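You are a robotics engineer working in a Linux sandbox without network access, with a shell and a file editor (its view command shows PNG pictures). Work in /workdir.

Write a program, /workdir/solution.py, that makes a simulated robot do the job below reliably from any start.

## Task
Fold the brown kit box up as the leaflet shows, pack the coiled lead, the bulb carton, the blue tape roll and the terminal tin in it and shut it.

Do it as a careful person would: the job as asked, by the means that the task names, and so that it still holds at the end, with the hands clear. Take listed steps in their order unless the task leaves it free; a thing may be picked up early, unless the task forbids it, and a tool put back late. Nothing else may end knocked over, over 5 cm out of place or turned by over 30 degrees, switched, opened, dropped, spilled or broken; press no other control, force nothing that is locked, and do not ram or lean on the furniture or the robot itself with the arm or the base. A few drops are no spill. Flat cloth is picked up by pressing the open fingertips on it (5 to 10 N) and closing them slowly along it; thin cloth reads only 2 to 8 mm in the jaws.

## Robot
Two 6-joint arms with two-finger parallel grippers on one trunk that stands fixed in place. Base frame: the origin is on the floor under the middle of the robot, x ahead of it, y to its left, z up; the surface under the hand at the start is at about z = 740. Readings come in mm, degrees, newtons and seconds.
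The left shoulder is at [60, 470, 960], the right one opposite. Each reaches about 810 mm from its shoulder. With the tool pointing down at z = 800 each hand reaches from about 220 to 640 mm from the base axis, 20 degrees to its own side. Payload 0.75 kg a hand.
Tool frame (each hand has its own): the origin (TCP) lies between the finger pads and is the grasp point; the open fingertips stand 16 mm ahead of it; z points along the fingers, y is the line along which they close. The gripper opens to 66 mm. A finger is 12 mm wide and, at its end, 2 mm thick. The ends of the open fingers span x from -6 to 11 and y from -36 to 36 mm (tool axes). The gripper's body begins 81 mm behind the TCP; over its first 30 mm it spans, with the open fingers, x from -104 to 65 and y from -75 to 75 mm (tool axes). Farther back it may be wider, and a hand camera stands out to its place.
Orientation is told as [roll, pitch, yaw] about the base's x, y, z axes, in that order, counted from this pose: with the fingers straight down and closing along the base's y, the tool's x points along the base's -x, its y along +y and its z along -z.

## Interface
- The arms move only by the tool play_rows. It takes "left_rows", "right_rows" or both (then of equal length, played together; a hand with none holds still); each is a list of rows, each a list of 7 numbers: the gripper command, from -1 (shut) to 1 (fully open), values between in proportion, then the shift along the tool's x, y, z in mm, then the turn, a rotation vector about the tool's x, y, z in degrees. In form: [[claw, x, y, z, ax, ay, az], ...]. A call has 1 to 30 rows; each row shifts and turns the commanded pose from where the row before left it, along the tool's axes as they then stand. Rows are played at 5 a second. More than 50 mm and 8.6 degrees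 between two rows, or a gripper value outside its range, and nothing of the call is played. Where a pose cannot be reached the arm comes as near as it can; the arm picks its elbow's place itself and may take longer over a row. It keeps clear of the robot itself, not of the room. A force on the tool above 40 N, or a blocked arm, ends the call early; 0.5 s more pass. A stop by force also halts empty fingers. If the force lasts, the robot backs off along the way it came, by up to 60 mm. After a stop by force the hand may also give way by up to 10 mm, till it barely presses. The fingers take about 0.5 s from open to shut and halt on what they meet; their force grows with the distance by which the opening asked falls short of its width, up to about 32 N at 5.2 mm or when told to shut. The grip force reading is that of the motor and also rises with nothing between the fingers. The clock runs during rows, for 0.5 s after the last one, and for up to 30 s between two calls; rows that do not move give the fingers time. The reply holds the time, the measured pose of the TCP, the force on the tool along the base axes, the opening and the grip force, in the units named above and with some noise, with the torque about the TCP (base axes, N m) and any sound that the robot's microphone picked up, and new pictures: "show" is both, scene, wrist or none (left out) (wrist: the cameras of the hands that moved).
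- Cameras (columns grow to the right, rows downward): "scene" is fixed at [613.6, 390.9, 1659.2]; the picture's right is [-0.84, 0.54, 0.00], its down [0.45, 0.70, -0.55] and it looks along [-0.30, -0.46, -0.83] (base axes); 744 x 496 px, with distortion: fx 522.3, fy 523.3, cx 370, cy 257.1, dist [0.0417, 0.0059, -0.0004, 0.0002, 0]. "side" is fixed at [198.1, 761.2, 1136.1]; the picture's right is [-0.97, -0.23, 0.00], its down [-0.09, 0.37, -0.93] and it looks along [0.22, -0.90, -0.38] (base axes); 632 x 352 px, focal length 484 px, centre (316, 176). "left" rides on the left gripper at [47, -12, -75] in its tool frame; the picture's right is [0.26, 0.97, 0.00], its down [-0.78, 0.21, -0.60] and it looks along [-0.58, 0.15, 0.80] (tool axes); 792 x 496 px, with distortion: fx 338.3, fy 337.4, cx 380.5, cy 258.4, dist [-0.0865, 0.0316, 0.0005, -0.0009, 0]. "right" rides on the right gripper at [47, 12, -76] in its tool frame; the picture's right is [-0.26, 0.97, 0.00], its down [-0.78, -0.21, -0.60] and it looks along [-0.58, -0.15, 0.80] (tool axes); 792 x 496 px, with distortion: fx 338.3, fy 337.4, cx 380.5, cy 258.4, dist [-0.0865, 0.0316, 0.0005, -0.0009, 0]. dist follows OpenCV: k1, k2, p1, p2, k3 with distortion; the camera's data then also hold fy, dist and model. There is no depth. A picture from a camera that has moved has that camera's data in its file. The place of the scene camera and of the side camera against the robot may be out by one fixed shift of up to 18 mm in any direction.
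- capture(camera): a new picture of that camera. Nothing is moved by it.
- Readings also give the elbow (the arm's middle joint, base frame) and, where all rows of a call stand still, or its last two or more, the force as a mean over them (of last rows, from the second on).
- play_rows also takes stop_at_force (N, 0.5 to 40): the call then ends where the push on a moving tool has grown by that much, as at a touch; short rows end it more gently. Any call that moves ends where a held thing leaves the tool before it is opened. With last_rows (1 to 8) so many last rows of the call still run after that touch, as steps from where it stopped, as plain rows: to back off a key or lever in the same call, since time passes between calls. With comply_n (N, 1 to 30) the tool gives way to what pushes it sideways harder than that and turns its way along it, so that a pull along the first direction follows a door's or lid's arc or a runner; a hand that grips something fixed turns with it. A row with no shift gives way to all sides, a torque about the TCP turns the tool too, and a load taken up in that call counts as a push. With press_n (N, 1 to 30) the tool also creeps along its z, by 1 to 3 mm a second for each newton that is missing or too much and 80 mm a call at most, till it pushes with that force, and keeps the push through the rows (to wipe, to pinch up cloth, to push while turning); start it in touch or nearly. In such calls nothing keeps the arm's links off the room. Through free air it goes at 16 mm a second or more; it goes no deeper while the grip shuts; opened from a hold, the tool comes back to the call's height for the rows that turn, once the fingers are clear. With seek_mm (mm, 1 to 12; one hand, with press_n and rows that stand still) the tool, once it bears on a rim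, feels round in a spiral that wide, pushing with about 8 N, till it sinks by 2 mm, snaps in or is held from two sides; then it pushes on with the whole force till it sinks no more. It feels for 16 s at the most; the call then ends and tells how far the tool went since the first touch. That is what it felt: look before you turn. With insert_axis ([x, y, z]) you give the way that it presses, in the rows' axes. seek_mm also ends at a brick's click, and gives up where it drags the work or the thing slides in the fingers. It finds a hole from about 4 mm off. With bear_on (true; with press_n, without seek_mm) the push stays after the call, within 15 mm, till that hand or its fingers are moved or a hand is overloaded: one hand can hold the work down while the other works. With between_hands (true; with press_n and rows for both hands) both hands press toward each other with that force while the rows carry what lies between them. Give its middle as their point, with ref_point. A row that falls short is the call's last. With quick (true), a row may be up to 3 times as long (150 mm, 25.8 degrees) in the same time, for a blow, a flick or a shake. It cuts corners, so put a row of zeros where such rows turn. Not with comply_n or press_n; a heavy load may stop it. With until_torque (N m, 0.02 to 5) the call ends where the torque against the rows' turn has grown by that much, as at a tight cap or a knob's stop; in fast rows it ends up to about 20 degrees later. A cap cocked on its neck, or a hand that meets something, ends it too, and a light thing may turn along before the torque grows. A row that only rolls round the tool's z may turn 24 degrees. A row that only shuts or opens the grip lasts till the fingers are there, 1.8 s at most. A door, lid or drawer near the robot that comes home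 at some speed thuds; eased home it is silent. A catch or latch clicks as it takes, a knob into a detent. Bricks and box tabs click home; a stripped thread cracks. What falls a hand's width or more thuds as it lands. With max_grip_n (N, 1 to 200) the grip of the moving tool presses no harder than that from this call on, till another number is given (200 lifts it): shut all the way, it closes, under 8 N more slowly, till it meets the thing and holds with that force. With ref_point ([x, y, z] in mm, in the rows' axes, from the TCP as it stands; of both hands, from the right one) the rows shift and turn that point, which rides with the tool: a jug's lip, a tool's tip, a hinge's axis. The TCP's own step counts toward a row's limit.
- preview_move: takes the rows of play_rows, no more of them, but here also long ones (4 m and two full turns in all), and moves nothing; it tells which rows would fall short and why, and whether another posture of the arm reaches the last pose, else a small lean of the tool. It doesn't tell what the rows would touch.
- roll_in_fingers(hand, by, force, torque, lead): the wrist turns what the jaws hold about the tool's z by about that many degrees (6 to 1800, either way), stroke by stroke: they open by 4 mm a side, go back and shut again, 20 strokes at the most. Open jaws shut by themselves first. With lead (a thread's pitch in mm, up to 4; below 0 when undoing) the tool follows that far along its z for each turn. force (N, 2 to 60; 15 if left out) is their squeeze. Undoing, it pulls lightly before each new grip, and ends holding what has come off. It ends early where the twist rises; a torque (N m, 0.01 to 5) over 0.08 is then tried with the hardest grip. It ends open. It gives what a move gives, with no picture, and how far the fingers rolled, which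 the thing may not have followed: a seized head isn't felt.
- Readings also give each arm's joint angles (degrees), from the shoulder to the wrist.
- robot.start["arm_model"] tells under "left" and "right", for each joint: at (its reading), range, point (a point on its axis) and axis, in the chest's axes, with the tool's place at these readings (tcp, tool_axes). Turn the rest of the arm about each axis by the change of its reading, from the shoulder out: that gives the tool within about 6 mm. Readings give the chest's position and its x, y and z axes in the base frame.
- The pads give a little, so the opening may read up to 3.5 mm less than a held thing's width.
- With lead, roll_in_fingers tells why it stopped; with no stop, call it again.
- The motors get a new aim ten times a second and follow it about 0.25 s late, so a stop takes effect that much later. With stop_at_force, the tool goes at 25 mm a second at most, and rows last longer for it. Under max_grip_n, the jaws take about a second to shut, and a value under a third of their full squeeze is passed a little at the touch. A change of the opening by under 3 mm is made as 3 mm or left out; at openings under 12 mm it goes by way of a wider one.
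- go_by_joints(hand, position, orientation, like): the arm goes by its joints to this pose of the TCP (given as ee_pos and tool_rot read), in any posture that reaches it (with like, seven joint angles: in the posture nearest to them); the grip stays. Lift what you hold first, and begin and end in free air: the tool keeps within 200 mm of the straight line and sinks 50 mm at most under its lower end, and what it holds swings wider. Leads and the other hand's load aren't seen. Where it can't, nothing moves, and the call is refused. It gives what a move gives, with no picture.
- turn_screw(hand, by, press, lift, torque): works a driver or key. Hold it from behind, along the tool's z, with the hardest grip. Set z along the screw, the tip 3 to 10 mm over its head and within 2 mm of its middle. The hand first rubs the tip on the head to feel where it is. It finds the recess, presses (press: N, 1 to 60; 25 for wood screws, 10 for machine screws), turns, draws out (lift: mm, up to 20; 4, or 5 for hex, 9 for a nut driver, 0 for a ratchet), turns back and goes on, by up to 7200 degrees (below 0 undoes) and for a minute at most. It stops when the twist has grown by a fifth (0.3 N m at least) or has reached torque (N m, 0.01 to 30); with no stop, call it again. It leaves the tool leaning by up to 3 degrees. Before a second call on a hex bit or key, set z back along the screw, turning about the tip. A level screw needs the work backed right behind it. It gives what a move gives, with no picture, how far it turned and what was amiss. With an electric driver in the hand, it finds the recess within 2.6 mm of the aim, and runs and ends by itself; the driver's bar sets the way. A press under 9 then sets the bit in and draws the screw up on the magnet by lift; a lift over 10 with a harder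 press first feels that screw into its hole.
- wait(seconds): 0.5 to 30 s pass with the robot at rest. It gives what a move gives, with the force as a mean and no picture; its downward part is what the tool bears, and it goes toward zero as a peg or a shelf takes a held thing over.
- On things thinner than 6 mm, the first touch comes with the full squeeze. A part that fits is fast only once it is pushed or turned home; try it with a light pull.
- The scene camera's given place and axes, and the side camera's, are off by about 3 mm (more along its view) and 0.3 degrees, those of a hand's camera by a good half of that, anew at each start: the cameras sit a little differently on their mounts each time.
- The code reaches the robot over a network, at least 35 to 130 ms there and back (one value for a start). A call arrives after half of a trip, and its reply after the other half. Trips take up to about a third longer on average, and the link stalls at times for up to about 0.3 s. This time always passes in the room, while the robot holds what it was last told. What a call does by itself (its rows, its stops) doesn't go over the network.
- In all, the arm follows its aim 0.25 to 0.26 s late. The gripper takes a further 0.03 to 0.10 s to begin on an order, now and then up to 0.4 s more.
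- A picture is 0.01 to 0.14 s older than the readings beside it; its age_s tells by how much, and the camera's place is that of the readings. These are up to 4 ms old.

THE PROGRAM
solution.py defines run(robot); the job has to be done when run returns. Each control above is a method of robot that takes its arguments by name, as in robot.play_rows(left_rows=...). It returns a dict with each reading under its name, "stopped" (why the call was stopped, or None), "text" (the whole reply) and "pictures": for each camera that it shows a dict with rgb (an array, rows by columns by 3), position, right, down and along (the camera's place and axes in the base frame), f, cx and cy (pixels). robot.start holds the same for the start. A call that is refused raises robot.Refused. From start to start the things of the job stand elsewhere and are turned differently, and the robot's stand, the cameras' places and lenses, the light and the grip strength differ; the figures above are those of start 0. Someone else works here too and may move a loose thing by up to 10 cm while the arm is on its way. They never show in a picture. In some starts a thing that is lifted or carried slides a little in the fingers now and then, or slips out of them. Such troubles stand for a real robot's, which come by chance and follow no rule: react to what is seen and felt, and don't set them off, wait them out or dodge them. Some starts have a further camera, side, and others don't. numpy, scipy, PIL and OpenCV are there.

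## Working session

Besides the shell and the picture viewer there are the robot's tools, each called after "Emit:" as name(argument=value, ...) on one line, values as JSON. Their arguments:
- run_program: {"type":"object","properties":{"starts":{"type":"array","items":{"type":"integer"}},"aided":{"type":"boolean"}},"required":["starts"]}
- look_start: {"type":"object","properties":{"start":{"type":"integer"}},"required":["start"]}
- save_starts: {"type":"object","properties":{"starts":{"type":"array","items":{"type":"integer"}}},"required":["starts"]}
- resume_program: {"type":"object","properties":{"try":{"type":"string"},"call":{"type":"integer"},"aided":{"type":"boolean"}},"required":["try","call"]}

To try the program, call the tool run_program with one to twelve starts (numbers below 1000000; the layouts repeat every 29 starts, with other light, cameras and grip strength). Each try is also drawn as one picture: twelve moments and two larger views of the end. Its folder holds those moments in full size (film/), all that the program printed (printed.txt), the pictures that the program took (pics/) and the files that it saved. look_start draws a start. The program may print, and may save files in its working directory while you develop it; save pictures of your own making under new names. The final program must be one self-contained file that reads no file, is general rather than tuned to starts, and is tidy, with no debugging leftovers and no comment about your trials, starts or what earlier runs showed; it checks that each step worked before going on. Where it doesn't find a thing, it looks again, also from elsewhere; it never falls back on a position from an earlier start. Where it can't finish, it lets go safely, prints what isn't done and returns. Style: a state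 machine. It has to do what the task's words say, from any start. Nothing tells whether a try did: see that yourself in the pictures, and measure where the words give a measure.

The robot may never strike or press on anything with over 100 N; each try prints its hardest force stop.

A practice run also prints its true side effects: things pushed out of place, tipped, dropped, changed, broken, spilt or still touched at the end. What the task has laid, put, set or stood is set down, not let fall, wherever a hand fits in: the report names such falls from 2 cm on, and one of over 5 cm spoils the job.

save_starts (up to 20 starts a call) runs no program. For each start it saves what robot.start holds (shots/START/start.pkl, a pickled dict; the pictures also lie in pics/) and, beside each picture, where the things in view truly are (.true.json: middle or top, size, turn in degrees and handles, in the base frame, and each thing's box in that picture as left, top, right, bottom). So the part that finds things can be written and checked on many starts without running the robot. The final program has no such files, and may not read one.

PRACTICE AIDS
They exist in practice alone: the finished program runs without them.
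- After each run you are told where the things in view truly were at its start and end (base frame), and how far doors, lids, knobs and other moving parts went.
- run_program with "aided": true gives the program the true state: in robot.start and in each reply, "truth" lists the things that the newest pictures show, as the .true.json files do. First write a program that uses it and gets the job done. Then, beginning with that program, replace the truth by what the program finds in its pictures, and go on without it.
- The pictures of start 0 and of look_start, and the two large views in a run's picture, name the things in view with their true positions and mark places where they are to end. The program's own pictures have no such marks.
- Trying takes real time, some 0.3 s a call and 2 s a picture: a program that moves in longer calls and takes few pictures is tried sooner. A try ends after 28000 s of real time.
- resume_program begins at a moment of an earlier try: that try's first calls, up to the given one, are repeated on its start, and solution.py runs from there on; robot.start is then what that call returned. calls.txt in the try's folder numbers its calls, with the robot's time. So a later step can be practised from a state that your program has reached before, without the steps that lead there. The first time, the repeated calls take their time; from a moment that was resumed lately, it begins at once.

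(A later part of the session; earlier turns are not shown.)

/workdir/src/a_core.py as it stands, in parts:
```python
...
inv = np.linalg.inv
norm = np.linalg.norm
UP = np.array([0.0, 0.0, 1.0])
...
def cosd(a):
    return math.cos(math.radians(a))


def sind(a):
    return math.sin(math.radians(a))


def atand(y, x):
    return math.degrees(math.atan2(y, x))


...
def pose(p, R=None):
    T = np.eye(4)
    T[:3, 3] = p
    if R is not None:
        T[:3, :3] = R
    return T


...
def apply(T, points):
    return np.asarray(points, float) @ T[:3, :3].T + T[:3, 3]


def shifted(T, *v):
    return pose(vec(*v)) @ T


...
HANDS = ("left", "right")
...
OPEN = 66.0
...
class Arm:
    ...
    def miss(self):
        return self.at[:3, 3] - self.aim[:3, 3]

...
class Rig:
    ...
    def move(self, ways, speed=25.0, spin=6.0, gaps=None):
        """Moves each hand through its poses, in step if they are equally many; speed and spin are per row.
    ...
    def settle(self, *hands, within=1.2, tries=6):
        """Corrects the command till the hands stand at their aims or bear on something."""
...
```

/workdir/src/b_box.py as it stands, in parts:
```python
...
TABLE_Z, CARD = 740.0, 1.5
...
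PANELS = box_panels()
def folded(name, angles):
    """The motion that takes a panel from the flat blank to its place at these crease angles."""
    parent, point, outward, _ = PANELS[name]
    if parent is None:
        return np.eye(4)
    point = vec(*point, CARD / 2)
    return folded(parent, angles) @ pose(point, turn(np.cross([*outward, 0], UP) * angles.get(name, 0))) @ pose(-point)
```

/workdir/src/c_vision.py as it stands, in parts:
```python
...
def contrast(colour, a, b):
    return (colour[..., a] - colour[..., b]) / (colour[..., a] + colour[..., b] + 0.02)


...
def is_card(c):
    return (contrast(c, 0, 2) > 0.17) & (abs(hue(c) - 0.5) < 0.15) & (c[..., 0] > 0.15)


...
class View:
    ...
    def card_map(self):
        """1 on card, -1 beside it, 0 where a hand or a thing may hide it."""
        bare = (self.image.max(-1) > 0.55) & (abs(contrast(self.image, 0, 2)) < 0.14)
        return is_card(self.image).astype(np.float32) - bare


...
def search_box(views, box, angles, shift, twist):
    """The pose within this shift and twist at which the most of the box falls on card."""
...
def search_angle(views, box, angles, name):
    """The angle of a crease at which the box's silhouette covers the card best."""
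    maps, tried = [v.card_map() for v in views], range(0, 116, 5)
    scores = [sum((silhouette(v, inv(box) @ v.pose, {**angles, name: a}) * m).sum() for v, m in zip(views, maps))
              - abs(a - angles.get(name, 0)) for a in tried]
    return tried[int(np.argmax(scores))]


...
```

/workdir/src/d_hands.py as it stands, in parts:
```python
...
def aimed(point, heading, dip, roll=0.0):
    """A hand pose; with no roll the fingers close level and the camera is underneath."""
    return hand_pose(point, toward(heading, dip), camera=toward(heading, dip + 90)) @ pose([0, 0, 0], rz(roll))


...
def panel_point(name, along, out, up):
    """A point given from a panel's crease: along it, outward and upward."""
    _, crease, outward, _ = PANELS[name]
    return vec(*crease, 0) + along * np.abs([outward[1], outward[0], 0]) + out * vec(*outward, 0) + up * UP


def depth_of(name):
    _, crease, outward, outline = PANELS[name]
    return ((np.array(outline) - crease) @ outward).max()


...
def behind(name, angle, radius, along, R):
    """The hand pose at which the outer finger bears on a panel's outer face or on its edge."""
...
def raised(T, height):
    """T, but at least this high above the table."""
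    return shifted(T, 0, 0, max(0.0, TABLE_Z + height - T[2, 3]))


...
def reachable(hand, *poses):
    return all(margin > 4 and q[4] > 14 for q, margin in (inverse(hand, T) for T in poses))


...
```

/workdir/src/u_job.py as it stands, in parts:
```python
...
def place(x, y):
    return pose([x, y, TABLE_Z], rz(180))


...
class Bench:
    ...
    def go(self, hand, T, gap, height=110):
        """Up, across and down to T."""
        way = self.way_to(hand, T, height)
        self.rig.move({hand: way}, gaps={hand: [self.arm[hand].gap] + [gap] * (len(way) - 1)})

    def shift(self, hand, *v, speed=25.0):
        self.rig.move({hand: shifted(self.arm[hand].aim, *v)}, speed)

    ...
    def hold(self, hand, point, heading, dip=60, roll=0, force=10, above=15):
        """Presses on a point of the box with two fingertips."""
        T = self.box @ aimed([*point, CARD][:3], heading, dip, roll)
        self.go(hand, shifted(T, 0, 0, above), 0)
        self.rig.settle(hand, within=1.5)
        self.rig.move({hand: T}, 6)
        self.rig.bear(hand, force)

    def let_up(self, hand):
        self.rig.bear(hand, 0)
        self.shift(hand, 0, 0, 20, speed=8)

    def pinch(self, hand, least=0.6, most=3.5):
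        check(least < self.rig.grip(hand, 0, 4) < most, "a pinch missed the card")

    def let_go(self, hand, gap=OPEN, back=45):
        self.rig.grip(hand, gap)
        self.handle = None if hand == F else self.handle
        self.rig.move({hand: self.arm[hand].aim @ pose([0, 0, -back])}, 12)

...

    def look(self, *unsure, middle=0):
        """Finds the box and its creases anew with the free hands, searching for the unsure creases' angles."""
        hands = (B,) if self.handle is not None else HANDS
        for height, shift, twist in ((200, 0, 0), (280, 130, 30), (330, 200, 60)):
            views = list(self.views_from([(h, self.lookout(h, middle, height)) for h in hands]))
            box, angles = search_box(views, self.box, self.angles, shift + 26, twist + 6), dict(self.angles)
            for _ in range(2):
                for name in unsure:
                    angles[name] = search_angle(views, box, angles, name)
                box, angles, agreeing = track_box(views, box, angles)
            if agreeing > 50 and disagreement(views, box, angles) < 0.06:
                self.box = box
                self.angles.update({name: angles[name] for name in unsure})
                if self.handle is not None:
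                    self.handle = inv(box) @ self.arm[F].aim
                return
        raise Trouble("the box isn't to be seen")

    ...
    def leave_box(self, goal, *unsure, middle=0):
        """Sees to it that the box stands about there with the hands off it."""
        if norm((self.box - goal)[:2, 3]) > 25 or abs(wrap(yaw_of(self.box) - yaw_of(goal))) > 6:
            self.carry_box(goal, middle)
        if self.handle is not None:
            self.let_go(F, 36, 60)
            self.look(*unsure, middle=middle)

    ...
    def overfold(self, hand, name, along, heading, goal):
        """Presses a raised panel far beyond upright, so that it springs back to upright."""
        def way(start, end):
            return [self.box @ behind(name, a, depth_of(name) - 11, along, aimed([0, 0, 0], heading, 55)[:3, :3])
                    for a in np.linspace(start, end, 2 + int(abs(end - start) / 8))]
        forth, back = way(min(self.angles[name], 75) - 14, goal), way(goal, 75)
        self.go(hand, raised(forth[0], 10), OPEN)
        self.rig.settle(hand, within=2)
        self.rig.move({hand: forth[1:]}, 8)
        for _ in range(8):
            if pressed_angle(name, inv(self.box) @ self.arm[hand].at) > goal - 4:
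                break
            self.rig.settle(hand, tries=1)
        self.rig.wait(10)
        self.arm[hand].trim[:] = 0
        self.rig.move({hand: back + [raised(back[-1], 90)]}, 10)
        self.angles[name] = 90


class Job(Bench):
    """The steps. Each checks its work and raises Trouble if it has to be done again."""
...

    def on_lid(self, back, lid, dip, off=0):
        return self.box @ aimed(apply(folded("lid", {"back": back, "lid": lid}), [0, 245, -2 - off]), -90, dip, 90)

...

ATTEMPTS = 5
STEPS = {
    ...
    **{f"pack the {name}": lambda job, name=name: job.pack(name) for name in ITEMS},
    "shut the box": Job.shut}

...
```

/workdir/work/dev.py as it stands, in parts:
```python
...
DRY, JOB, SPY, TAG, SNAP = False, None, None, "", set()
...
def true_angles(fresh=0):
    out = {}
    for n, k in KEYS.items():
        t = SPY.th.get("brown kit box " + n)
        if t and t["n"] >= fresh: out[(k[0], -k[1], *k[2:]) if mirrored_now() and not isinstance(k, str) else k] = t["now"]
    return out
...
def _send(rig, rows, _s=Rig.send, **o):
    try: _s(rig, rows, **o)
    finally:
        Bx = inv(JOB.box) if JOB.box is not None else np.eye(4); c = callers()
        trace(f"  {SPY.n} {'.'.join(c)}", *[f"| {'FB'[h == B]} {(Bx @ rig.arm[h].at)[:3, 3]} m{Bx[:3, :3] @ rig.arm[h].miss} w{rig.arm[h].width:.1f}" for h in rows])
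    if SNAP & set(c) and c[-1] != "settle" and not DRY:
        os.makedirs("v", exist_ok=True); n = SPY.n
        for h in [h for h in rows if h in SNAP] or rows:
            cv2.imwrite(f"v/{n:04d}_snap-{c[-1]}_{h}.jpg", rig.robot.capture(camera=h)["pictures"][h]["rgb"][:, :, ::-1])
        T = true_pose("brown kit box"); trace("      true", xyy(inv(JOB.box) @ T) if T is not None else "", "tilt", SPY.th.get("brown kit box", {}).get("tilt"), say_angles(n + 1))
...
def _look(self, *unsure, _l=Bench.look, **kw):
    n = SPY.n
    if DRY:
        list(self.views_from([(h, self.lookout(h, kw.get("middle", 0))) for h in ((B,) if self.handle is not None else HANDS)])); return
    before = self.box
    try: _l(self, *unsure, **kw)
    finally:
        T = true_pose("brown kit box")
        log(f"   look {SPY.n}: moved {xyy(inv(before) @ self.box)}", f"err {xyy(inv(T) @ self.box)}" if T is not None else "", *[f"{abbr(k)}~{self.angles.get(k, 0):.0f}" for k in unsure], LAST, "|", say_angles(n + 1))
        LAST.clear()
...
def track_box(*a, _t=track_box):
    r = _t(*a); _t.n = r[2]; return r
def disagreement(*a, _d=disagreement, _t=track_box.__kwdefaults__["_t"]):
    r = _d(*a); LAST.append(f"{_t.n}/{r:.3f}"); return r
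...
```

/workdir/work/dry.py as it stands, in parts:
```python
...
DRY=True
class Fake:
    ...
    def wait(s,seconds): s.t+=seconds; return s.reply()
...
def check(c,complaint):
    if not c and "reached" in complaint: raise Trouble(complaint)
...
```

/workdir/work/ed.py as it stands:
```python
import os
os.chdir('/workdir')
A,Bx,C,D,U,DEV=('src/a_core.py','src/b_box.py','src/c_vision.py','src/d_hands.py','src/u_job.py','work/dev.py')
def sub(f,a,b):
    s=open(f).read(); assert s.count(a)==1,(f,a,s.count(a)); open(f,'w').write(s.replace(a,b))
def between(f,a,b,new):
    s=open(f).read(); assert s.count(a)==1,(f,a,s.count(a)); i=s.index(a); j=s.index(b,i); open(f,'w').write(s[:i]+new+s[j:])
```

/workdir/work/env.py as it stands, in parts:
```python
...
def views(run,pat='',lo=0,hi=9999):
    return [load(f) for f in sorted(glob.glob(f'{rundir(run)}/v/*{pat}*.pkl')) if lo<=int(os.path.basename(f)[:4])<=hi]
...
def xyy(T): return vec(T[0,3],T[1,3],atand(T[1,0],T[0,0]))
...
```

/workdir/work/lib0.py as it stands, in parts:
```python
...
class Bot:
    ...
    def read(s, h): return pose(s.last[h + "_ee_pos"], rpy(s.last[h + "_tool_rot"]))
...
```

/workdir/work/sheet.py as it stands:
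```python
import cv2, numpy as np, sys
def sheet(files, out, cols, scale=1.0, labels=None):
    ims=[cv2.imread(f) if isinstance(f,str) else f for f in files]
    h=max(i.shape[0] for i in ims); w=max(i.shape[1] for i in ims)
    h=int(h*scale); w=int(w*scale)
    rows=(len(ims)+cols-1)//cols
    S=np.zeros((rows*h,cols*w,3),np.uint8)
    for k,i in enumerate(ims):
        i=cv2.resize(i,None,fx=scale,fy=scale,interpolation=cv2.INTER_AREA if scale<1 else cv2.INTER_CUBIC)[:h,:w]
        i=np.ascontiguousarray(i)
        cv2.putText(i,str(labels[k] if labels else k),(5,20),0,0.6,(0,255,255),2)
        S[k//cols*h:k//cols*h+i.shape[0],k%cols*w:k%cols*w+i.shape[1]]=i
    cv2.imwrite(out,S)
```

```bash
cd /workdir; python3 - <<'E'
exec(open('/workdir/work/ed.py').read())
between(U,'''        def way(start, end):
            return [self.box @ behind''','''        for _ in range(8):''','''        def way(start, end):
            return [raised(self.box @ behind(name, a, depth_of(name) - 11, along, aimed([0, 0, 0], heading, 55)[:3, :3]), 9)
                    for a in np.linspace(start, end, 2 + int(abs(end - start) / 8))]
        forth, back = way(min(self.angles[name], 75) - 14, goal), way(goal, 75)
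        self.go(hand, shifted(forth[0], *(self.box[:3, :2] @ PANELS[name][2] * 14)), OPEN)
        self.rig.settle(hand, within=2.5, tries=3)
        self.rig.move({hand: forth}, 8)
''')
sub(C,'''        return is_card(self.image).astype(np.float32) - bare''','''        return is_card(self.image) - cv2.morphologyEx(bare.astype(np.float32), cv2.MORPH_OPEN, np.ones((5, 5)))''')
sub(C,'''bare = (self.image.max(-1) > 0.55) & (abs(contrast(self.image, 0, 2)) < 0.14)''','''bare = (self.image.min(-1) > 0.5) & (abs(contrast(self.image, 0, 2) - 0.03) < 0.11)''')
sub(D,'all(margin > 4 and','all(margin > 1.5 and')
between(U,'''    def on_lid(self''','''ATTEMPTS = 5''','''    def hold_by_tin(self):
        self.hold(F, (*(inv(self.box) @ self.items["terminal tin"])[:2, 3], 22.5), 90, 60, 180, 8)

    def lift_lid(self):
        """The front hand holds the box down; the other one lifts the lid by its flap, so that the back wall's crease gives."""
        self.leave_box(place(378, 0), middle=60)
        self.look("flap", middle=150)
        self.unsure = "back", "lid", "flap"
        if self.angles.get("back", 0) > 10:
            return
        self.hold_by_tin()
        grasp = aimed(panel_point("flap", 0, 19, CARD / 2), -90, 0, 90)

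        def way(angles):
            return [self.box @ folded("flap", {"back": b, "flap": f}) @ grasp for b, f in angles]
        T, = way([(0, 50)])
        self.go(B, T @ pose([0, 0, -40]), 28)
        self.rig.settle(B, within=2)
        self.rig.move({B: T}, 8)
        self.pinch(B)
        self.rig.move({B: way([(b, 47 - b / 5) for b in range(6, 73, 6)] + [(b, 47 - b / 9) for b in range(66, 35, -6)])}, 12)
        self.let_go(B)
        self.angles.update(back=16, lid=11)

    def push_lid(self):
        """The back hand gets behind the lid and pushes it over till the flap hangs above the front wall."""
        def behind_lid(lean, off=0):
            """The lean is that of the lid from lying flat; the back wall goes first."""
            back = max(self.angles["back"], min(90, lean * 15 / 16))
            point = apply(folded("lid", {"back": back, "lid": lean - back}), [0, 245, -2 - off])
            return self.box @ aimed(point, -90, np.interp(lean, [30, 96, 110, 158], [12, 21, 22, 34]), 90)
        start = np.clip(self.angles["back"] + self.angles["lid"] - 5, 30, 150)
        if start < 80 and not self.arm[F].push.any():
            self.hold_by_tin()
        T = behind_lid(start, 8)
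        self.go(B, shifted(T, *(self.box[:3, 1] * 90 * (start < 100) + UP * 30 * (start >= 100))), 0, 260)
        self.rig.move({B: [T] + [behind_lid(lean) for lean in np.arange(start, 111, 10)]}, 10)
        if self.arm[F].push.any():
            self.let_up(F)
            self.rig.move({F: [self.box @ aimed(p, 90, 60, 180) for p in ([20, -40, 70], [0, -170, 110])]})
        self.rig.move({B: [behind_lid(lean) for lean in np.linspace(max(start, 116), 158, 8)]}, 8)
        self.rig.settle(B, within=2)
        self.angles.update(back=89, lid=68)

    def shut(self):
        """The front hand straddles the lid's edge, bends the flap in and lowers it; the other backs the box."""
        def key(slope, flap, lever=25, off=0):
            angles = {"back": 90, "lid": 90 - slope, "flap": flap}
            upper = apply(folded("lid", angles), [0, 282, -1 - off])
            lower = apply(folded("flap", angles), panel_point("flap", 0, lever, -1 - off))
            return self.box @ aimed((upper + lower) / 2, 90, atand(*(upper - lower)[1:]), -90), norm(upper - lower)

        def stroke(*keys):
            self.rig.move({F: [T for T, _ in keys]}, 4, 4, {F: [gap for _, gap in keys]})
        self.unsure = "back", "lid", "flap"
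        self.push_lid()
        self.look(hands=[F])
        self.go(F, *key(22, 47, off=10), 140)
        self.rig.settle(F, within=2)
        stroke(key(22, 47), key(22, 60))
        self.rig.move({B: [self.arm[B].aim @ pose([0, 0, -120]), self.box @ aimed([0, 102, 45], -90, 40, 90)]})
        self.rig.settle(B, within=2, tries=2)
        self.rig.move({B: self.box @ aimed([0, 87, 45], -90, 40, 90)}, 4)
        stroke(*[key(22, flap) for flap in range(70, 121, 10)])
        self.rig.settle(F, within=2, tries=2)
        stroke(key(18, 120), key(14.5, 116))
        check(self.arm[F].miss[2] < 8, "the flap doesn't go in")
        stroke(key(12, 110, 19), key(10, 104, 14))
        stroke(*[(self.box @ aimed([0, -62 - 20 * sind(dip), z - 20 * cosd(dip)], 90, dip, -90), 40)
                 for z, dip in ((74, 66), (63, 76), (53, 84))])
        self.rig.wait(12)
        self.let_go(B, 0)
        self.shift(F, 0, 0, 25, speed=8)
        self.angles.update(back=88, lid=92, flap=88)
        self.look("lid")
        check(self.angles["lid"] > 80, "the lid doesn't stay shut")


''')
sub(U,'''    "shut the box": Job.shut}''','''    "lift the lid": Job.lift_lid,
    "shut the box": Job.shut}''')
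sub(U,'''    def look(self, *unsure, middle=0):''','''    def look(self, *unsure, middle=0, hands=HANDS):''')
sub(U,'''        hands = (B,) if self.handle is not None else HANDS
''','''        hands = hands if self.handle is None else [B]
''')
sub(DEV,'else HANDS)])); return','else kw.get("hands", HANDS))])); return')
sub(DEV,'''    if SNAP & set(c) and c[-1] != "settle" and not DRY:''','''    if SNAP & set(c) and "settle" not in c and "look" not in c and not DRY:''')
sub(DEV,'''f"v/{n:04d}_snap-{c[-1]}_{h}.jpg"''','''f"v/{n:04d}_snap-{c[-2]}_{h}.jpg"''')
E
python3 work/dry.py 5 | tail -12; cat > work/t.py <<'E'
from env import *
import time
for run,lo in (('050_start0',555),('050_start8',570)):
    V=views(run,'',lo,lo+14)
    for k in range(0,6,2):
        vs=V[k:k+2]; v=vs[0]; box=v.box; angles=dict(v.angles); t=time.time()
        box=search_box(vs,box,angles,26,6)
        for _ in range(2):
            for name in ('back','lid','flap')[(k==0):(2 if k==0 else 3)]: angles[name]=search_angle(vs,box,angles,name)
            box,angles,n=track_box(vs,box,angles)
        print(run,xyy(inv(v.true_box)@box),[(round(angles[k]),round(v.true_angles[k])) for k in ('back','lid','flap')],n,round(disagreement(vs,box,angles),3),round(time.time()-t,1))
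E
cd work; python3 t.py
```

```text
start 5
   DRY roll_in._send {'l.rail~other.cam': 2.0}
   DRY roll_in.grip._send {'l.rail~other.cam': 2.0}
   DRY roll_in._send {'l.rail~other.cam': 5.7}
   DRY roll_in.grip._send {'l.rail~other.cam': 5.7}
   DRY shut.push_lid.let_up.shift._send {'l.cam~other.f+1': 8.1, 'l.cam~other.f-1': 8.1}
END 359 1010s  lead [ 140.  -228.6] carton [-108.  -287.9] roll [-187.9 -178.3] tin [ 77.3 442.4]
050_start0 [-2.2  1.8 -0.6] [(88, 88), (89, 91), (88, 88)] 386 0.048 1.8
050_start0 [-2.2  1.6 -0.8] [(89, 88), (88, 91), (90, 88)] 505 0.041 2.7
050_start0 [-2.2  2.1 -0.7] [(88, 88), (88, 91), (90, 88)] 477 0.037 2.7
050_start8 [-3.9  5.4 -0.4] [(88, 82), (50, 57), (87, 40)] 223 0.046 2.0
050_start8 [-3.6  5.  -0.8] [(75, 82), (67, 57), (26, 40)] 344 0.06 2.6
050_start8 [-3.4  5.1 -0.7] [(65, 82), (78, 57), (7, 40)] 388 0.074 2.6
```

```bash
cd /workdir; wc -l src/*.py; ls runs | tail -12; cat src/a_core.py
```

```text
  325 src/a_core.py
   44 src/b_box.py
  332 src/c_vision.py
  124 src/d_hands.py
  649 src/u_job.py
 1474 total
044_start19
044_start3
045_start5
046_start5
047_start5
048_start5
049_start5
050_start0
050_start19
050_start3
050_start8
051_start3
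import math
from collections import namedtuple
from contextlib import suppress

import cv2
import numpy as np
from scipy.ndimage import map_coordinates
from scipy.spatial import KDTree
from scipy.spatial.transform import Rotation

# ---------------------------------------------------------------- geometry (mm, degrees)

inv = np.linalg.inv
norm = np.linalg.norm
UP = np.array([0.0, 0.0, 1.0])


def vec(*v):
    return np.array(v, float)


def unit(v):
    return np.asarray(v, float) / norm(v)


def cosd(a):
    return math.cos(math.radians(a))


def sind(a):
    return math.sin(math.radians(a))


def atand(y, x):
    return math.degrees(math.atan2(y, x))


def wrap(a):
    return (a + 180.0) % 360.0 - 180.0


def rx(a):
    return np.array([[1, 0, 0], [0, cosd(a), -sind(a)], [0, sind(a), cosd(a)]])


def ry(a):
    return np.array([[cosd(a), 0, sind(a)], [0, 1, 0], [-sind(a), 0, cosd(a)]])


def rz(a):
    return np.array([[cosd(a), -sind(a), 0], [sind(a), cosd(a), 0], [0, 0, 1]])


def turn(v):
    return cv2.Rodrigues(np.radians(np.asarray(v, float)))[0]


def turn_of(R):
    return Rotation.from_matrix(R).as_rotvec(degrees=True)


def pose(p, R=None):
    T = np.eye(4)
    T[:3, 3] = p
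    if R is not None:
        T[:3, :3] = R
    return T


def yaw_of(T):
    return atand(T[1, 0], T[0, 0])


def apply(T, points):
    return np.asarray(points, float) @ T[:3, :3].T + T[:3, 3]


def shifted(T, *v):
    return pose(vec(*v)) @ T


def blend(A, B, s):
    return pose(A[:3, 3] + s * (B[:3, 3] - A[:3, 3]), A[:3, :3] @ turn(s * turn_of(A[:3, :3].T @ B[:3, :3])))


def distance_to(points, others):
    """For each point the level distance to the nearest of the others."""
    return KDTree(others[:, :2]).query(points[:, :2])[0]


def robust_fit(residuals, x, spread, scale, rounds=5):
    """Gauss-Newton with Cauchy weights; spread is the prior's deviation of each unknown from 0."""
    x = np.array(x, float)
    prior = 1.0 / np.asarray(spread, float) ** 2
    for k in range(rounds):
        r = residuals(x)
        J = np.stack([(residuals(x + d) - r) * 1e3 for d in np.eye(len(x)) * 1e-3], 1)
        w = 1.0 / (1.0 + (r / (scale * max(1, 3 - k))) ** 2)
        H = J.T @ (J * w[:, None]) + np.diag(prior)
        x -= np.linalg.solve(H, J.T @ (w * r) + prior * x)
    return x, residuals(x)


# ---------------------------------------------------------------- the arms

HANDS = ("left", "right")
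SIGN = {"left": -1.0, "right": 1.0}
OTHER = {"left": "right", "right": "left"}
JOINT_MIN = vec(-175, -104, 2, -175, -105, -175)
JOINT_MAX = vec(175, 70, 178, 175, 126, 175)
UPPER_ARM, FOREARM, WRIST_TO_TCP = vec(60, 0, 300), 300.0, 199.7
TIP = pose([4, 0, 16])  # the middle between the finger ends; all hand poses below are of this point
OPEN = 66.0


def shoulder(hand):
    return vec(60, -470 * SIGN[hand], 960)


def forward(hand, q):
    s = SIGN[hand]
    base = rz(s * q[0])
    fore = base @ ry(q[1] + q[2])
    R = fore @ rz(s * q[3]) @ ry(q[4]) @ rz(s * q[5])
    wrist = shoulder(hand) + base @ ry(q[1]) @ UPPER_ARM + fore[:, 2] * FOREARM
    return pose(wrist + R[:, 2] * WRIST_TO_TCP, R) @ TIP


def inverse(hand, T):
    """Joint angles for a hand pose, and their margin to the nearest limit."""
    s, upper, lean = SIGN[hand], norm(UPPER_ARM), atand(UPPER_ARM[0], UPPER_ARM[2])
    d = apply(T, -TIP[:3, 3] - UP * WRIST_TO_TCP) - shoulder(hand)
    yaw, reach = atand(d[1], d[0]), norm(d)
    bend = math.degrees(math.acos(np.clip((reach ** 2 - upper ** 2 - FOREARM ** 2) / (2 * upper * FOREARM), -1, 1)))
    lift = atand(norm(d[:2]), d[2]) - atand(FOREARM * sind(bend), upper + FOREARM * cosd(bend)) - lean
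    M = (rz(yaw) @ ry(lift + bend + lean)).T @ T[:3, :3]
    q = vec(s * yaw, lift, bend + lean, s * atand(M[1, 2], M[0, 2]),
            atand(norm(M[:2, 2]), M[2, 2]), s * atand(M[2, 1], -M[2, 0]))
    return q, min((q - JOINT_MIN).min(), (JOINT_MAX - q).min(), (upper + FOREARM - reach) / 2, q[4] - 3)


def read_pose(reply, hand):
    R = Rotation.from_euler("xyz", reply[hand + "_tool_rot"], degrees=True).as_matrix() @ np.diag([-1.0, 1.0, -1.0])
    return pose(reply[hand + "_ee_pos"], R) @ TIP


class Trouble(Exception):
    """A step didn't go as planned."""


class Arm:
    """One arm: its calibration, its aim, and the command that makes up for the joints' friction."""

    STIFFNESS = vec(1.3, 5.5, 4.0, 0.4, 0.9, 0.3)  # N m a degree

    def __init__(self, hand, reply):
        self.hand = hand
        self.base, self.offset, self.mount = np.eye(4), np.zeros(6), np.eye(4)  # errors of the stand, joints and camera
        self.white = np.zeros(3)  # the table's colour in its camera
        self.trim = np.zeros(6)  # what settling has added to the command
        self.slack = np.zeros(6)  # which way each joint last moved, from -1 to 1
        self.push = np.zeros(3)  # the force that the hand is to exert at its aim, in N
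        self.gap = min(OPEN, reply[hand + "_gripper_width"])
        self.note(reply)
        self.restart()

    def note(self, reply):
        self.reading = read_pose(reply, self.hand)
        self.q = inverse(self.hand, self.reading)[0]
        self.width, self.force = reply[self.hand + "_gripper_width"], norm(reply[self.hand + "_contact_force"])

    def restart(self):
        self.sent, self.q_aim = self.reading, self.q.copy()

    def pose_at(self, q):
        return self.base @ forward(self.hand, q + self.offset)

    @property
    def at(self):
        return self.pose_at(self.q)

    @property
    def aim(self):
        return self.pose_at(self.q_aim)

    @property
    def miss(self):
        return self.at[:3, 3] - self.aim[:3, 3]

    def joints_for(self, aims):
        solved = [inverse(self.hand, inv(self.base) @ T) for T in aims]
        way = np.array([self.q_aim] + [q - self.offset for q, _ in solved])
        if min(margin for _, margin in solved) < 0.3 or abs(np.diff(way, axis=0)).max() > 90:
            raise Trouble(f"a hand can't get to {np.round(aims[-1][:3, 3])}")
        return way[1:]

    def friction_and_sag(self, q):
        """In degrees for each joint; at the shoulder both grow with the hand's lever."""
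        lever = norm((apply(forward(self.hand, q), [0, 0, -110]) - shoulder(self.hand))[:2]) / 1000
        return vec(0.1, 1.85 * lever, 0.42, 0.2, 0.27, 0.1), vec(0, 1.9 * lever - 0.43, 0.03, 0, 0.1, 0)

    def correct(self):
        """Shifts the command by what each joint is short, taking up its play first."""
        short = np.clip(self.q_aim - self.q, -1.5, 1.5)
        short[abs(short) < vec(0.04, 0.05, 0.06, 0.12, 0.12, 0.3)] = 0
        friction = self.friction_and_sag(self.q_aim)[0]
        step = short + np.sign(short) * friction * (short * self.slack < 0) * abs(self.slack)
        slack = np.clip(self.slack + step / friction, -1, 1)
        self.trim += step - friction * (slack - self.slack)
        self.slack = slack

    def row(self, q, gap):
        self.slack = np.clip(self.slack + (q - self.q_aim) / 0.15, -1, 1)
        self.trim *= math.exp(-abs(q - self.q_aim).max() / 60)
        friction, sag = self.friction_and_sag(q)
        lead = friction * self.slack - sag + self.trim
        if self.push.any():
            levers = np.array([forward(self.hand, q + d)[:3, 3] for d in np.eye(6) * 0.01]) - forward(self.hand, q)[:3, 3]
            lead += levers @ self.push * 5.73 / self.STIFFNESS
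        goal = forward(self.hand, np.clip(q + lead, JOINT_MIN + 0.2, JOINT_MAX - 0.2))
        step = TIP @ inv(self.sent) @ goal @ inv(TIP)
        step = blend(np.eye(4), step, 1 / max(1, norm(step[:3, 3]) / 49, norm(turn_of(step[:3, :3])) / 8.4))
        self.sent, self.q_aim, self.gap = self.sent @ inv(TIP) @ step @ TIP, q, gap
        return [2 * gap / OPEN - 1, *step[:3, 3].tolist(), *turn_of(step[:3, :3]).tolist()]


class Mirror:
    """The robot as seen in a mirror, left and right exchanged."""

    def __init__(self, robot):
        self.robot = robot

    @staticmethod
    def reflect(reply):
        signs = {"_ee_pos": vec(1, -1, 1), "_tool_rot": vec(-1, 1, -1), "_contact_force": vec(1, -1, 1), "_gripper_width": 1.0}
        return {**reply, **{h + key: reply[OTHER[h] + key] * sign for h in HANDS for key, sign in signs.items()}}

    def play_rows(self, **arguments):
        rows = {OTHER[h] + "_rows": (arguments.pop(h + "_rows") * vec(1, 1, -1, 1, -1, 1, -1)).tolist()
                for h in HANDS if h + "_rows" in arguments}
        return self.reflect(self.robot.play_rows(**rows, **arguments))

    def wait(self, seconds):
        return self.reflect(self.robot.wait(seconds=seconds))

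    def capture(self, camera):
        shot = dict(self.robot.capture(camera=OTHER[camera])["pictures"][OTHER[camera]])
        shot.update({key: shot[key] * vec(1, -1, 1) for key in ("position", "down", "along")},
                    right=shot["right"] * vec(-1, 1, -1), rgb=shot["rgb"][:, ::-1], cx=shot["rgb"].shape[1] - 1 - shot["cx"],
                    dist=shot.get("dist", np.zeros(5)) * vec(1, 1, 1, -1, 1))
        return {"pictures": {camera: shot}}


class Rig:
    """Both arms, moved by true hand poses."""

    def __init__(self, robot):
        self.robot, self.clicks = robot, 0
        self.arm = {h: Arm(h, robot.start) for h in HANDS}

    def mirror(self):
        """From here on each arm plays the other one's part."""
        self.robot, flip = Mirror(self.robot), np.diag([1.0, -1.0, 1.0, 1.0])
        for arm in list(self.arm.values()):
            arm.hand, arm.sent, arm.reading = OTHER[arm.hand], flip @ arm.sent @ flip, flip @ arm.reading @ flip
            self.arm[arm.hand] = arm

    def note(self, reply):
        self.clicks += sum(line.count("click") for line in reply["text"].splitlines() if line.startswith("heard"))
        for arm in self.arm.values():
            arm.note(reply)

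    def wait(self, seconds):
        self.note(self.robot.wait(seconds=seconds))

    def send(self, rows, **options):
        reply = self.robot.play_rows(**{h + "_rows": r for h, r in rows.items()}, **options)
        self.note(reply)
        if reply["stopped"] or "out of reach" in reply["text"]:
            for h in rows:
                self.arm[h].restart()
            raise Trouble(reply["stopped"] or "a hand fell short")

    def move(self, ways, speed=25.0, spin=6.0, gaps=None):
        """Moves each hand through its poses, in step if they are equally many; speed and spin are per row.
        gaps gives a hand its opening at once or, as a list, at each pose."""
        ways = {h: [self.arm[h].aim] + (w if isinstance(w, list) else [w]) for h, w in ways.items()}
        legs = max(len(w) for w in ways.values()) - 1
        ways = {h: w + w[-1:] * (legs + 1 - len(w)) for h, w in ways.items()}
        counts = [max(1, math.ceil(max(max(norm(w[k + 1][:3, 3] - w[k][:3, 3]) / speed,
                                           norm(turn_of(w[k][:3, :3].T @ w[k + 1][:3, :3])) / spin)
                                       for w in ways.values()) - 1e-6)) for k in range(legs)]
        steps, plans = [(k, (i + 1) / n) for k, n in enumerate(counts) for i in range(n)], {}
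        for h, w in ways.items():
            gap = (gaps or {}).get(h, self.arm[h].gap)
            keys = [self.arm[h].gap] + gap if isinstance(gap, list) else [gap] * (legs + 1)
            plans[h] = list(zip(self.arm[h].joints_for([blend(w[k], w[k + 1], s) for k, s in steps]),
                                [float(keys[k] + s * (keys[k + 1] - keys[k])) for k, s in steps]))
        for i in range(0, len(steps), 30):
            self.send({h: [self.arm[h].row(*step) for step in plan[i:i + 30]] for h, plan in plans.items()})

    def bear(self, hand, force):
        """Has the hand press down with this force where it stands, building it up or easing it gently."""
        arm, rows = self.arm[hand], []
        for arm.push in np.linspace(arm.push, -UP * force, 2 + int(abs(force + arm.push[2]) / 3))[1:]:
            rows.append(arm.row(arm.q_aim, arm.gap))
        self.send({hand: rows})

    def grip(self, hand, gap, rows=3, **options):
        self.arm[hand].gap = gap
        self.send({hand: [[2 * gap / OPEN - 1] + [0.0] * 6] * rows}, **options)
        return self.arm[hand].width

    def settle(self, *hands, within=1.2, tries=6):
        """Corrects the command till the hands stand at their aims or bear on something."""
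        for _ in range(tries):
            off = [self.arm[h] for h in hands if norm(self.arm[h].miss) > within and self.arm[h].force < 22]
            if not off:
                break
            for arm in off:
                arm.correct()
            self.send({arm.hand: [arm.row(arm.q_aim, arm.gap)] for arm in off})

    def picture(self, hand):
        return View(self.robot.capture(camera=hand)["pictures"][hand], self.arm[hand])
```

```bash
cd /workdir; cat src/b_box.py; cat src/d_hands.py
```

```text
# ---------------------------------------------------------------- the box
# Its frame lies under the middle of the base, y toward the lid. Every panel is described as it lies in the flat blank.

TABLE_Z, CARD = 740.0, 1.5


def mirrored(half):
    return half + [(-x, y) for x, y in half[::-1]]


def box_panels():
    """For each panel its parent, a point on its crease, its outward direction and its outline."""
    panels = {
        "base": (None, None, None, mirrored([(86.25, -85.7), (86.25, 85.5)])),
        "front": ("base", (0, -85.7), (0, -1), mirrored([(87, -85.7), (87, -138.3)])),
        "top": ("front", (0, -138.3), (0, -1), mirrored([(84, -138.3), (83.3, -144)])),
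        "inner": ("top", (0, -144), (0, -1), mirrored([(83.3, -144), (80.5, -193.3), (64, -193.3), (62, -195.8),
                                                      (32, -195.8), (30, -193.3)])),
        "back": ("base", (0, 85.5), (0, 1), mirrored([(86, 85.5), (86, 138.1)])),
        "lid": ("back", (0, 138.1), (0, 1), mirrored([(82.3, 138.1), (82.3, 300.8)])),
        "flap": ("lid", (0, 300.8), (0, 1), mirrored([(77.2, 300.8), (65.5, 344.5)]))}
    wing = [(82.3, 144), (92, 146.5), (101, 153), (114.9, 171), (126.4, 193.3), (126.4, 277.3), (82.3, 294.6)]
    ear = [(88.5, 82.6), (136.3, 82.6), (136.3, 122), (126.5, 141.6), (88.5, 141.6)]
    for s in (1, -1):
        panels["side", s] = ("base", (s * 86.25, 0), (s, 0),
                             [(s * 86.25, -82.6), (s * 137.8, -82.6), (s * 137.8, 82.6), (s * 86.25, 82.6)])
        panels["wing", s] = ("lid", (s * 82.3, 0), (s, 0), [(s * x, y) for x, y in wing])
        for t in (1, -1):
            panels["ear", s, t] = (("side", s), (0, t * 82.6), (0, t), [(s * x, t * y) for x, y in ear])
    return panels


PANELS = box_panels()


def folded(name, angles):
    """The motion that takes a panel from the flat blank to its place at these crease angles."""
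    parent, point, outward, _ = PANELS[name]
    if parent is None:
        return np.eye(4)
    point = vec(*point, CARD / 2)
    return folded(parent, angles) @ pose(point, turn(np.cross([*outward, 0], UP) * angles.get(name, 0))) @ pose(-point)


# ---------------------------------------------------------------- hand poses

def hand_pose(point, along, closing=None, camera=None):
    """A hand pose from the fingers' direction and either their closing line or the camera's side."""
    z = unit(along)
    y = np.cross(z, camera) if closing is None else np.asarray(closing, float)
    y = unit(y - z * (y @ z))
    return pose(point, np.column_stack([np.cross(y, z), y, z]))


def toward(heading, dip):
    return vec(cosd(heading) * cosd(dip), sind(heading) * cosd(dip), -sind(dip))


def aimed(point, heading, dip, roll=0.0):
    """A hand pose; with no roll the fingers close level and the camera is underneath."""
    return hand_pose(point, toward(heading, dip), camera=toward(heading, dip + 90)) @ pose([0, 0, 0], rz(roll))


def outer_finger(name, T):
    """Which finger (its sign along the hand's y) is outside or under a panel; T is in the box's frame."""
    return math.copysign(1, T[:3, 1] @ vec(*PANELS[name][2], -1))


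def by_outer_finger(name, point, R):
    """The pose of the open hand whose outer finger ends at this point."""
    return pose(point, R) @ pose([0, -outer_finger(name, R) * OPEN / 2, 0])


def panel_point(name, along, out, up):
    """A point given from a panel's crease: along it, outward and upward."""
    _, crease, outward, _ = PANELS[name]
    return vec(*crease, 0) + along * np.abs([outward[1], outward[0], 0]) + out * vec(*outward, 0) + up * UP


def depth_of(name):
    _, crease, outward, outline = PANELS[name]
    return ((np.array(outline) - crease) @ outward).max()


def finger_face(side):
    """Points along the edges of a finger, from its end."""
    return np.array([(x + dx * s, side * (y + dy * s), -s) for s in range(80)
                     for x, dx in ((-6, -0.37), (4, 0.26)) for y, dy in ((0, 0), (1.5, 0.43))])


def behind(name, angle, radius, along, R):
    """The hand pose at which the outer finger bears on a panel's outer face or on its edge."""
    outward = vec(*PANELS[name][2], 0)
    u, n = outward * cosd(angle) + UP * sind(angle), UP * cosd(angle) - outward * sind(angle)
    finger = finger_face(outer_finger(name, R)) @ R.T
    clear = (finger @ n)[radius + finger @ u <= depth_of(name)].max() + CARD / 2
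    return by_outer_finger(name, panel_point(name, along, 0, CARD / 2) + radius * u - clear * n, R)


def swing(hand, A, B):
    """A straight way from A to B on which the hand turns as its joints would take it."""
    a, b = inverse(hand, A)[0], inverse(hand, B)[0]
    steps = np.linspace(0, 1, 2 + int(abs(b - a).max() / 12))[1:]
    return [pose(blend(A, B, s)[:3, 3], forward(hand, a + s * (b - a))[:3, :3]) for s in steps]


def raised(T, height):
    """T, but at least this high above the table."""
    return shifted(T, 0, 0, max(0.0, TABLE_Z + height - T[2, 3]))


def pressed_angle(name, T):
    """The angle to which the open hand at T (in the box's frame) has pressed a panel with its outer finger."""
    points = apply(T, finger_face(outer_finger(name, T)) + [0, outer_finger(name, T) * OPEN / 2, 0]) - panel_point(name, 0, 0, CARD / 2)
    out, up = points @ vec(*PANELS[name][2], 0), points[:, 2]
    radius = np.hypot(out, up)
    angles = np.degrees(np.arctan2(up, out) + CARD / 2 / radius)
    return angles[radius <= max(depth_of(name), radius.min())].max()


def reachable(hand, *poses):
    return all(margin > 1.5 and q[4] > 14 for q, margin in (inverse(hand, T) for T in poses))


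def within_reach(hand, T):
    """T, drawn toward the shoulder till the arm gets there and the hand stays clear of the table's far end."""
    back = unit((shoulder(hand) - T[:3, 3]) * [1, 1, 0])
    while (inverse(hand, T)[1] < 5 or apply(T, [-125, 0, -130])[0] > 650) and norm((T[:3, 3] - shoulder(hand))[:2]) > 250:
        T = shifted(T, *(5 * back))
    return T


def heading_from(hand, point):
    return atand(*(point - shoulder(hand))[1::-1])


def pointing(hand, point):
    """The hand pose that puts the fingertips on a point, leaning as far as the reach needs."""
    return aimed(point, heading_from(hand, point), np.interp(norm((point - shoulder(hand))[:2]), [300, 550, 700], [90, 80, 48]))


def survey_poses(hand, target):
    """Five quite different hand poses from which the camera sees a point."""
    s = SIGN[hand]
    for out, side, roll, distance in ((10, 25, 70, 270), (35, 15, -20, 230), (5, 0, -50, 300), (-5, -25, -110, 250),
                                      (25, -25, 20, 240)):
        R = rz(heading_from(hand, target)) @ ry(-out) @ rx(s * side) @ rz(s * roll) @ np.diag([-1.0, 1.0, -1.0])
        yield within_reach(hand, pose(target - R @ (unit([-0.35, 0, 0.93]) * distance + CAMERA_PLACE[hand]), R))


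HAND_CORNERS = np.array([(-108, 0, -108), (61, 0, -87), (0, 75, -88), (0, -75, -88)])


def item_grasps(hand, item, kind):
    """Poses at which the hand can take a thing, the most upright first, each with its width and how far it leans."""
    if kind.length == kind.width:
        sides = [(heading_from(hand, item[:3, 3]) + a, kind.width, abs(wrap(a)) / 60) for a in range(0, 360, 15)]
    else:
        sides = [(yaw_of(item) + a, kind.length if a % 180 else kind.width, a % 180 / 3) for a in range(0, 360, 90)]
    options = sorted((extra + abs(tilt) + 2 * abs(lean), heading, width, tilt, lean) for heading, width, extra in sides
                     for tilt in range(-50, 51, 5) for lean in (0, 8, -8, 16, -16) if width < 50 or not lean)
    for cost, heading, width, tilt, lean in options:
        R = aimed([0, 0, 0], heading, 90 - tilt)[:3, :3] @ rx(lean)
        T = pose(item[:3, 3] + UP * (7 + 28 * abs(sind(lean))) + R[:, 2] * [4, 4, 0], R)
        if reachable(hand, T, shifted(T, 0, 0, 70)) and apply(T, HAND_CORNERS)[:, 2].min() > TABLE_Z + 24:
            yield T, width, cost
```

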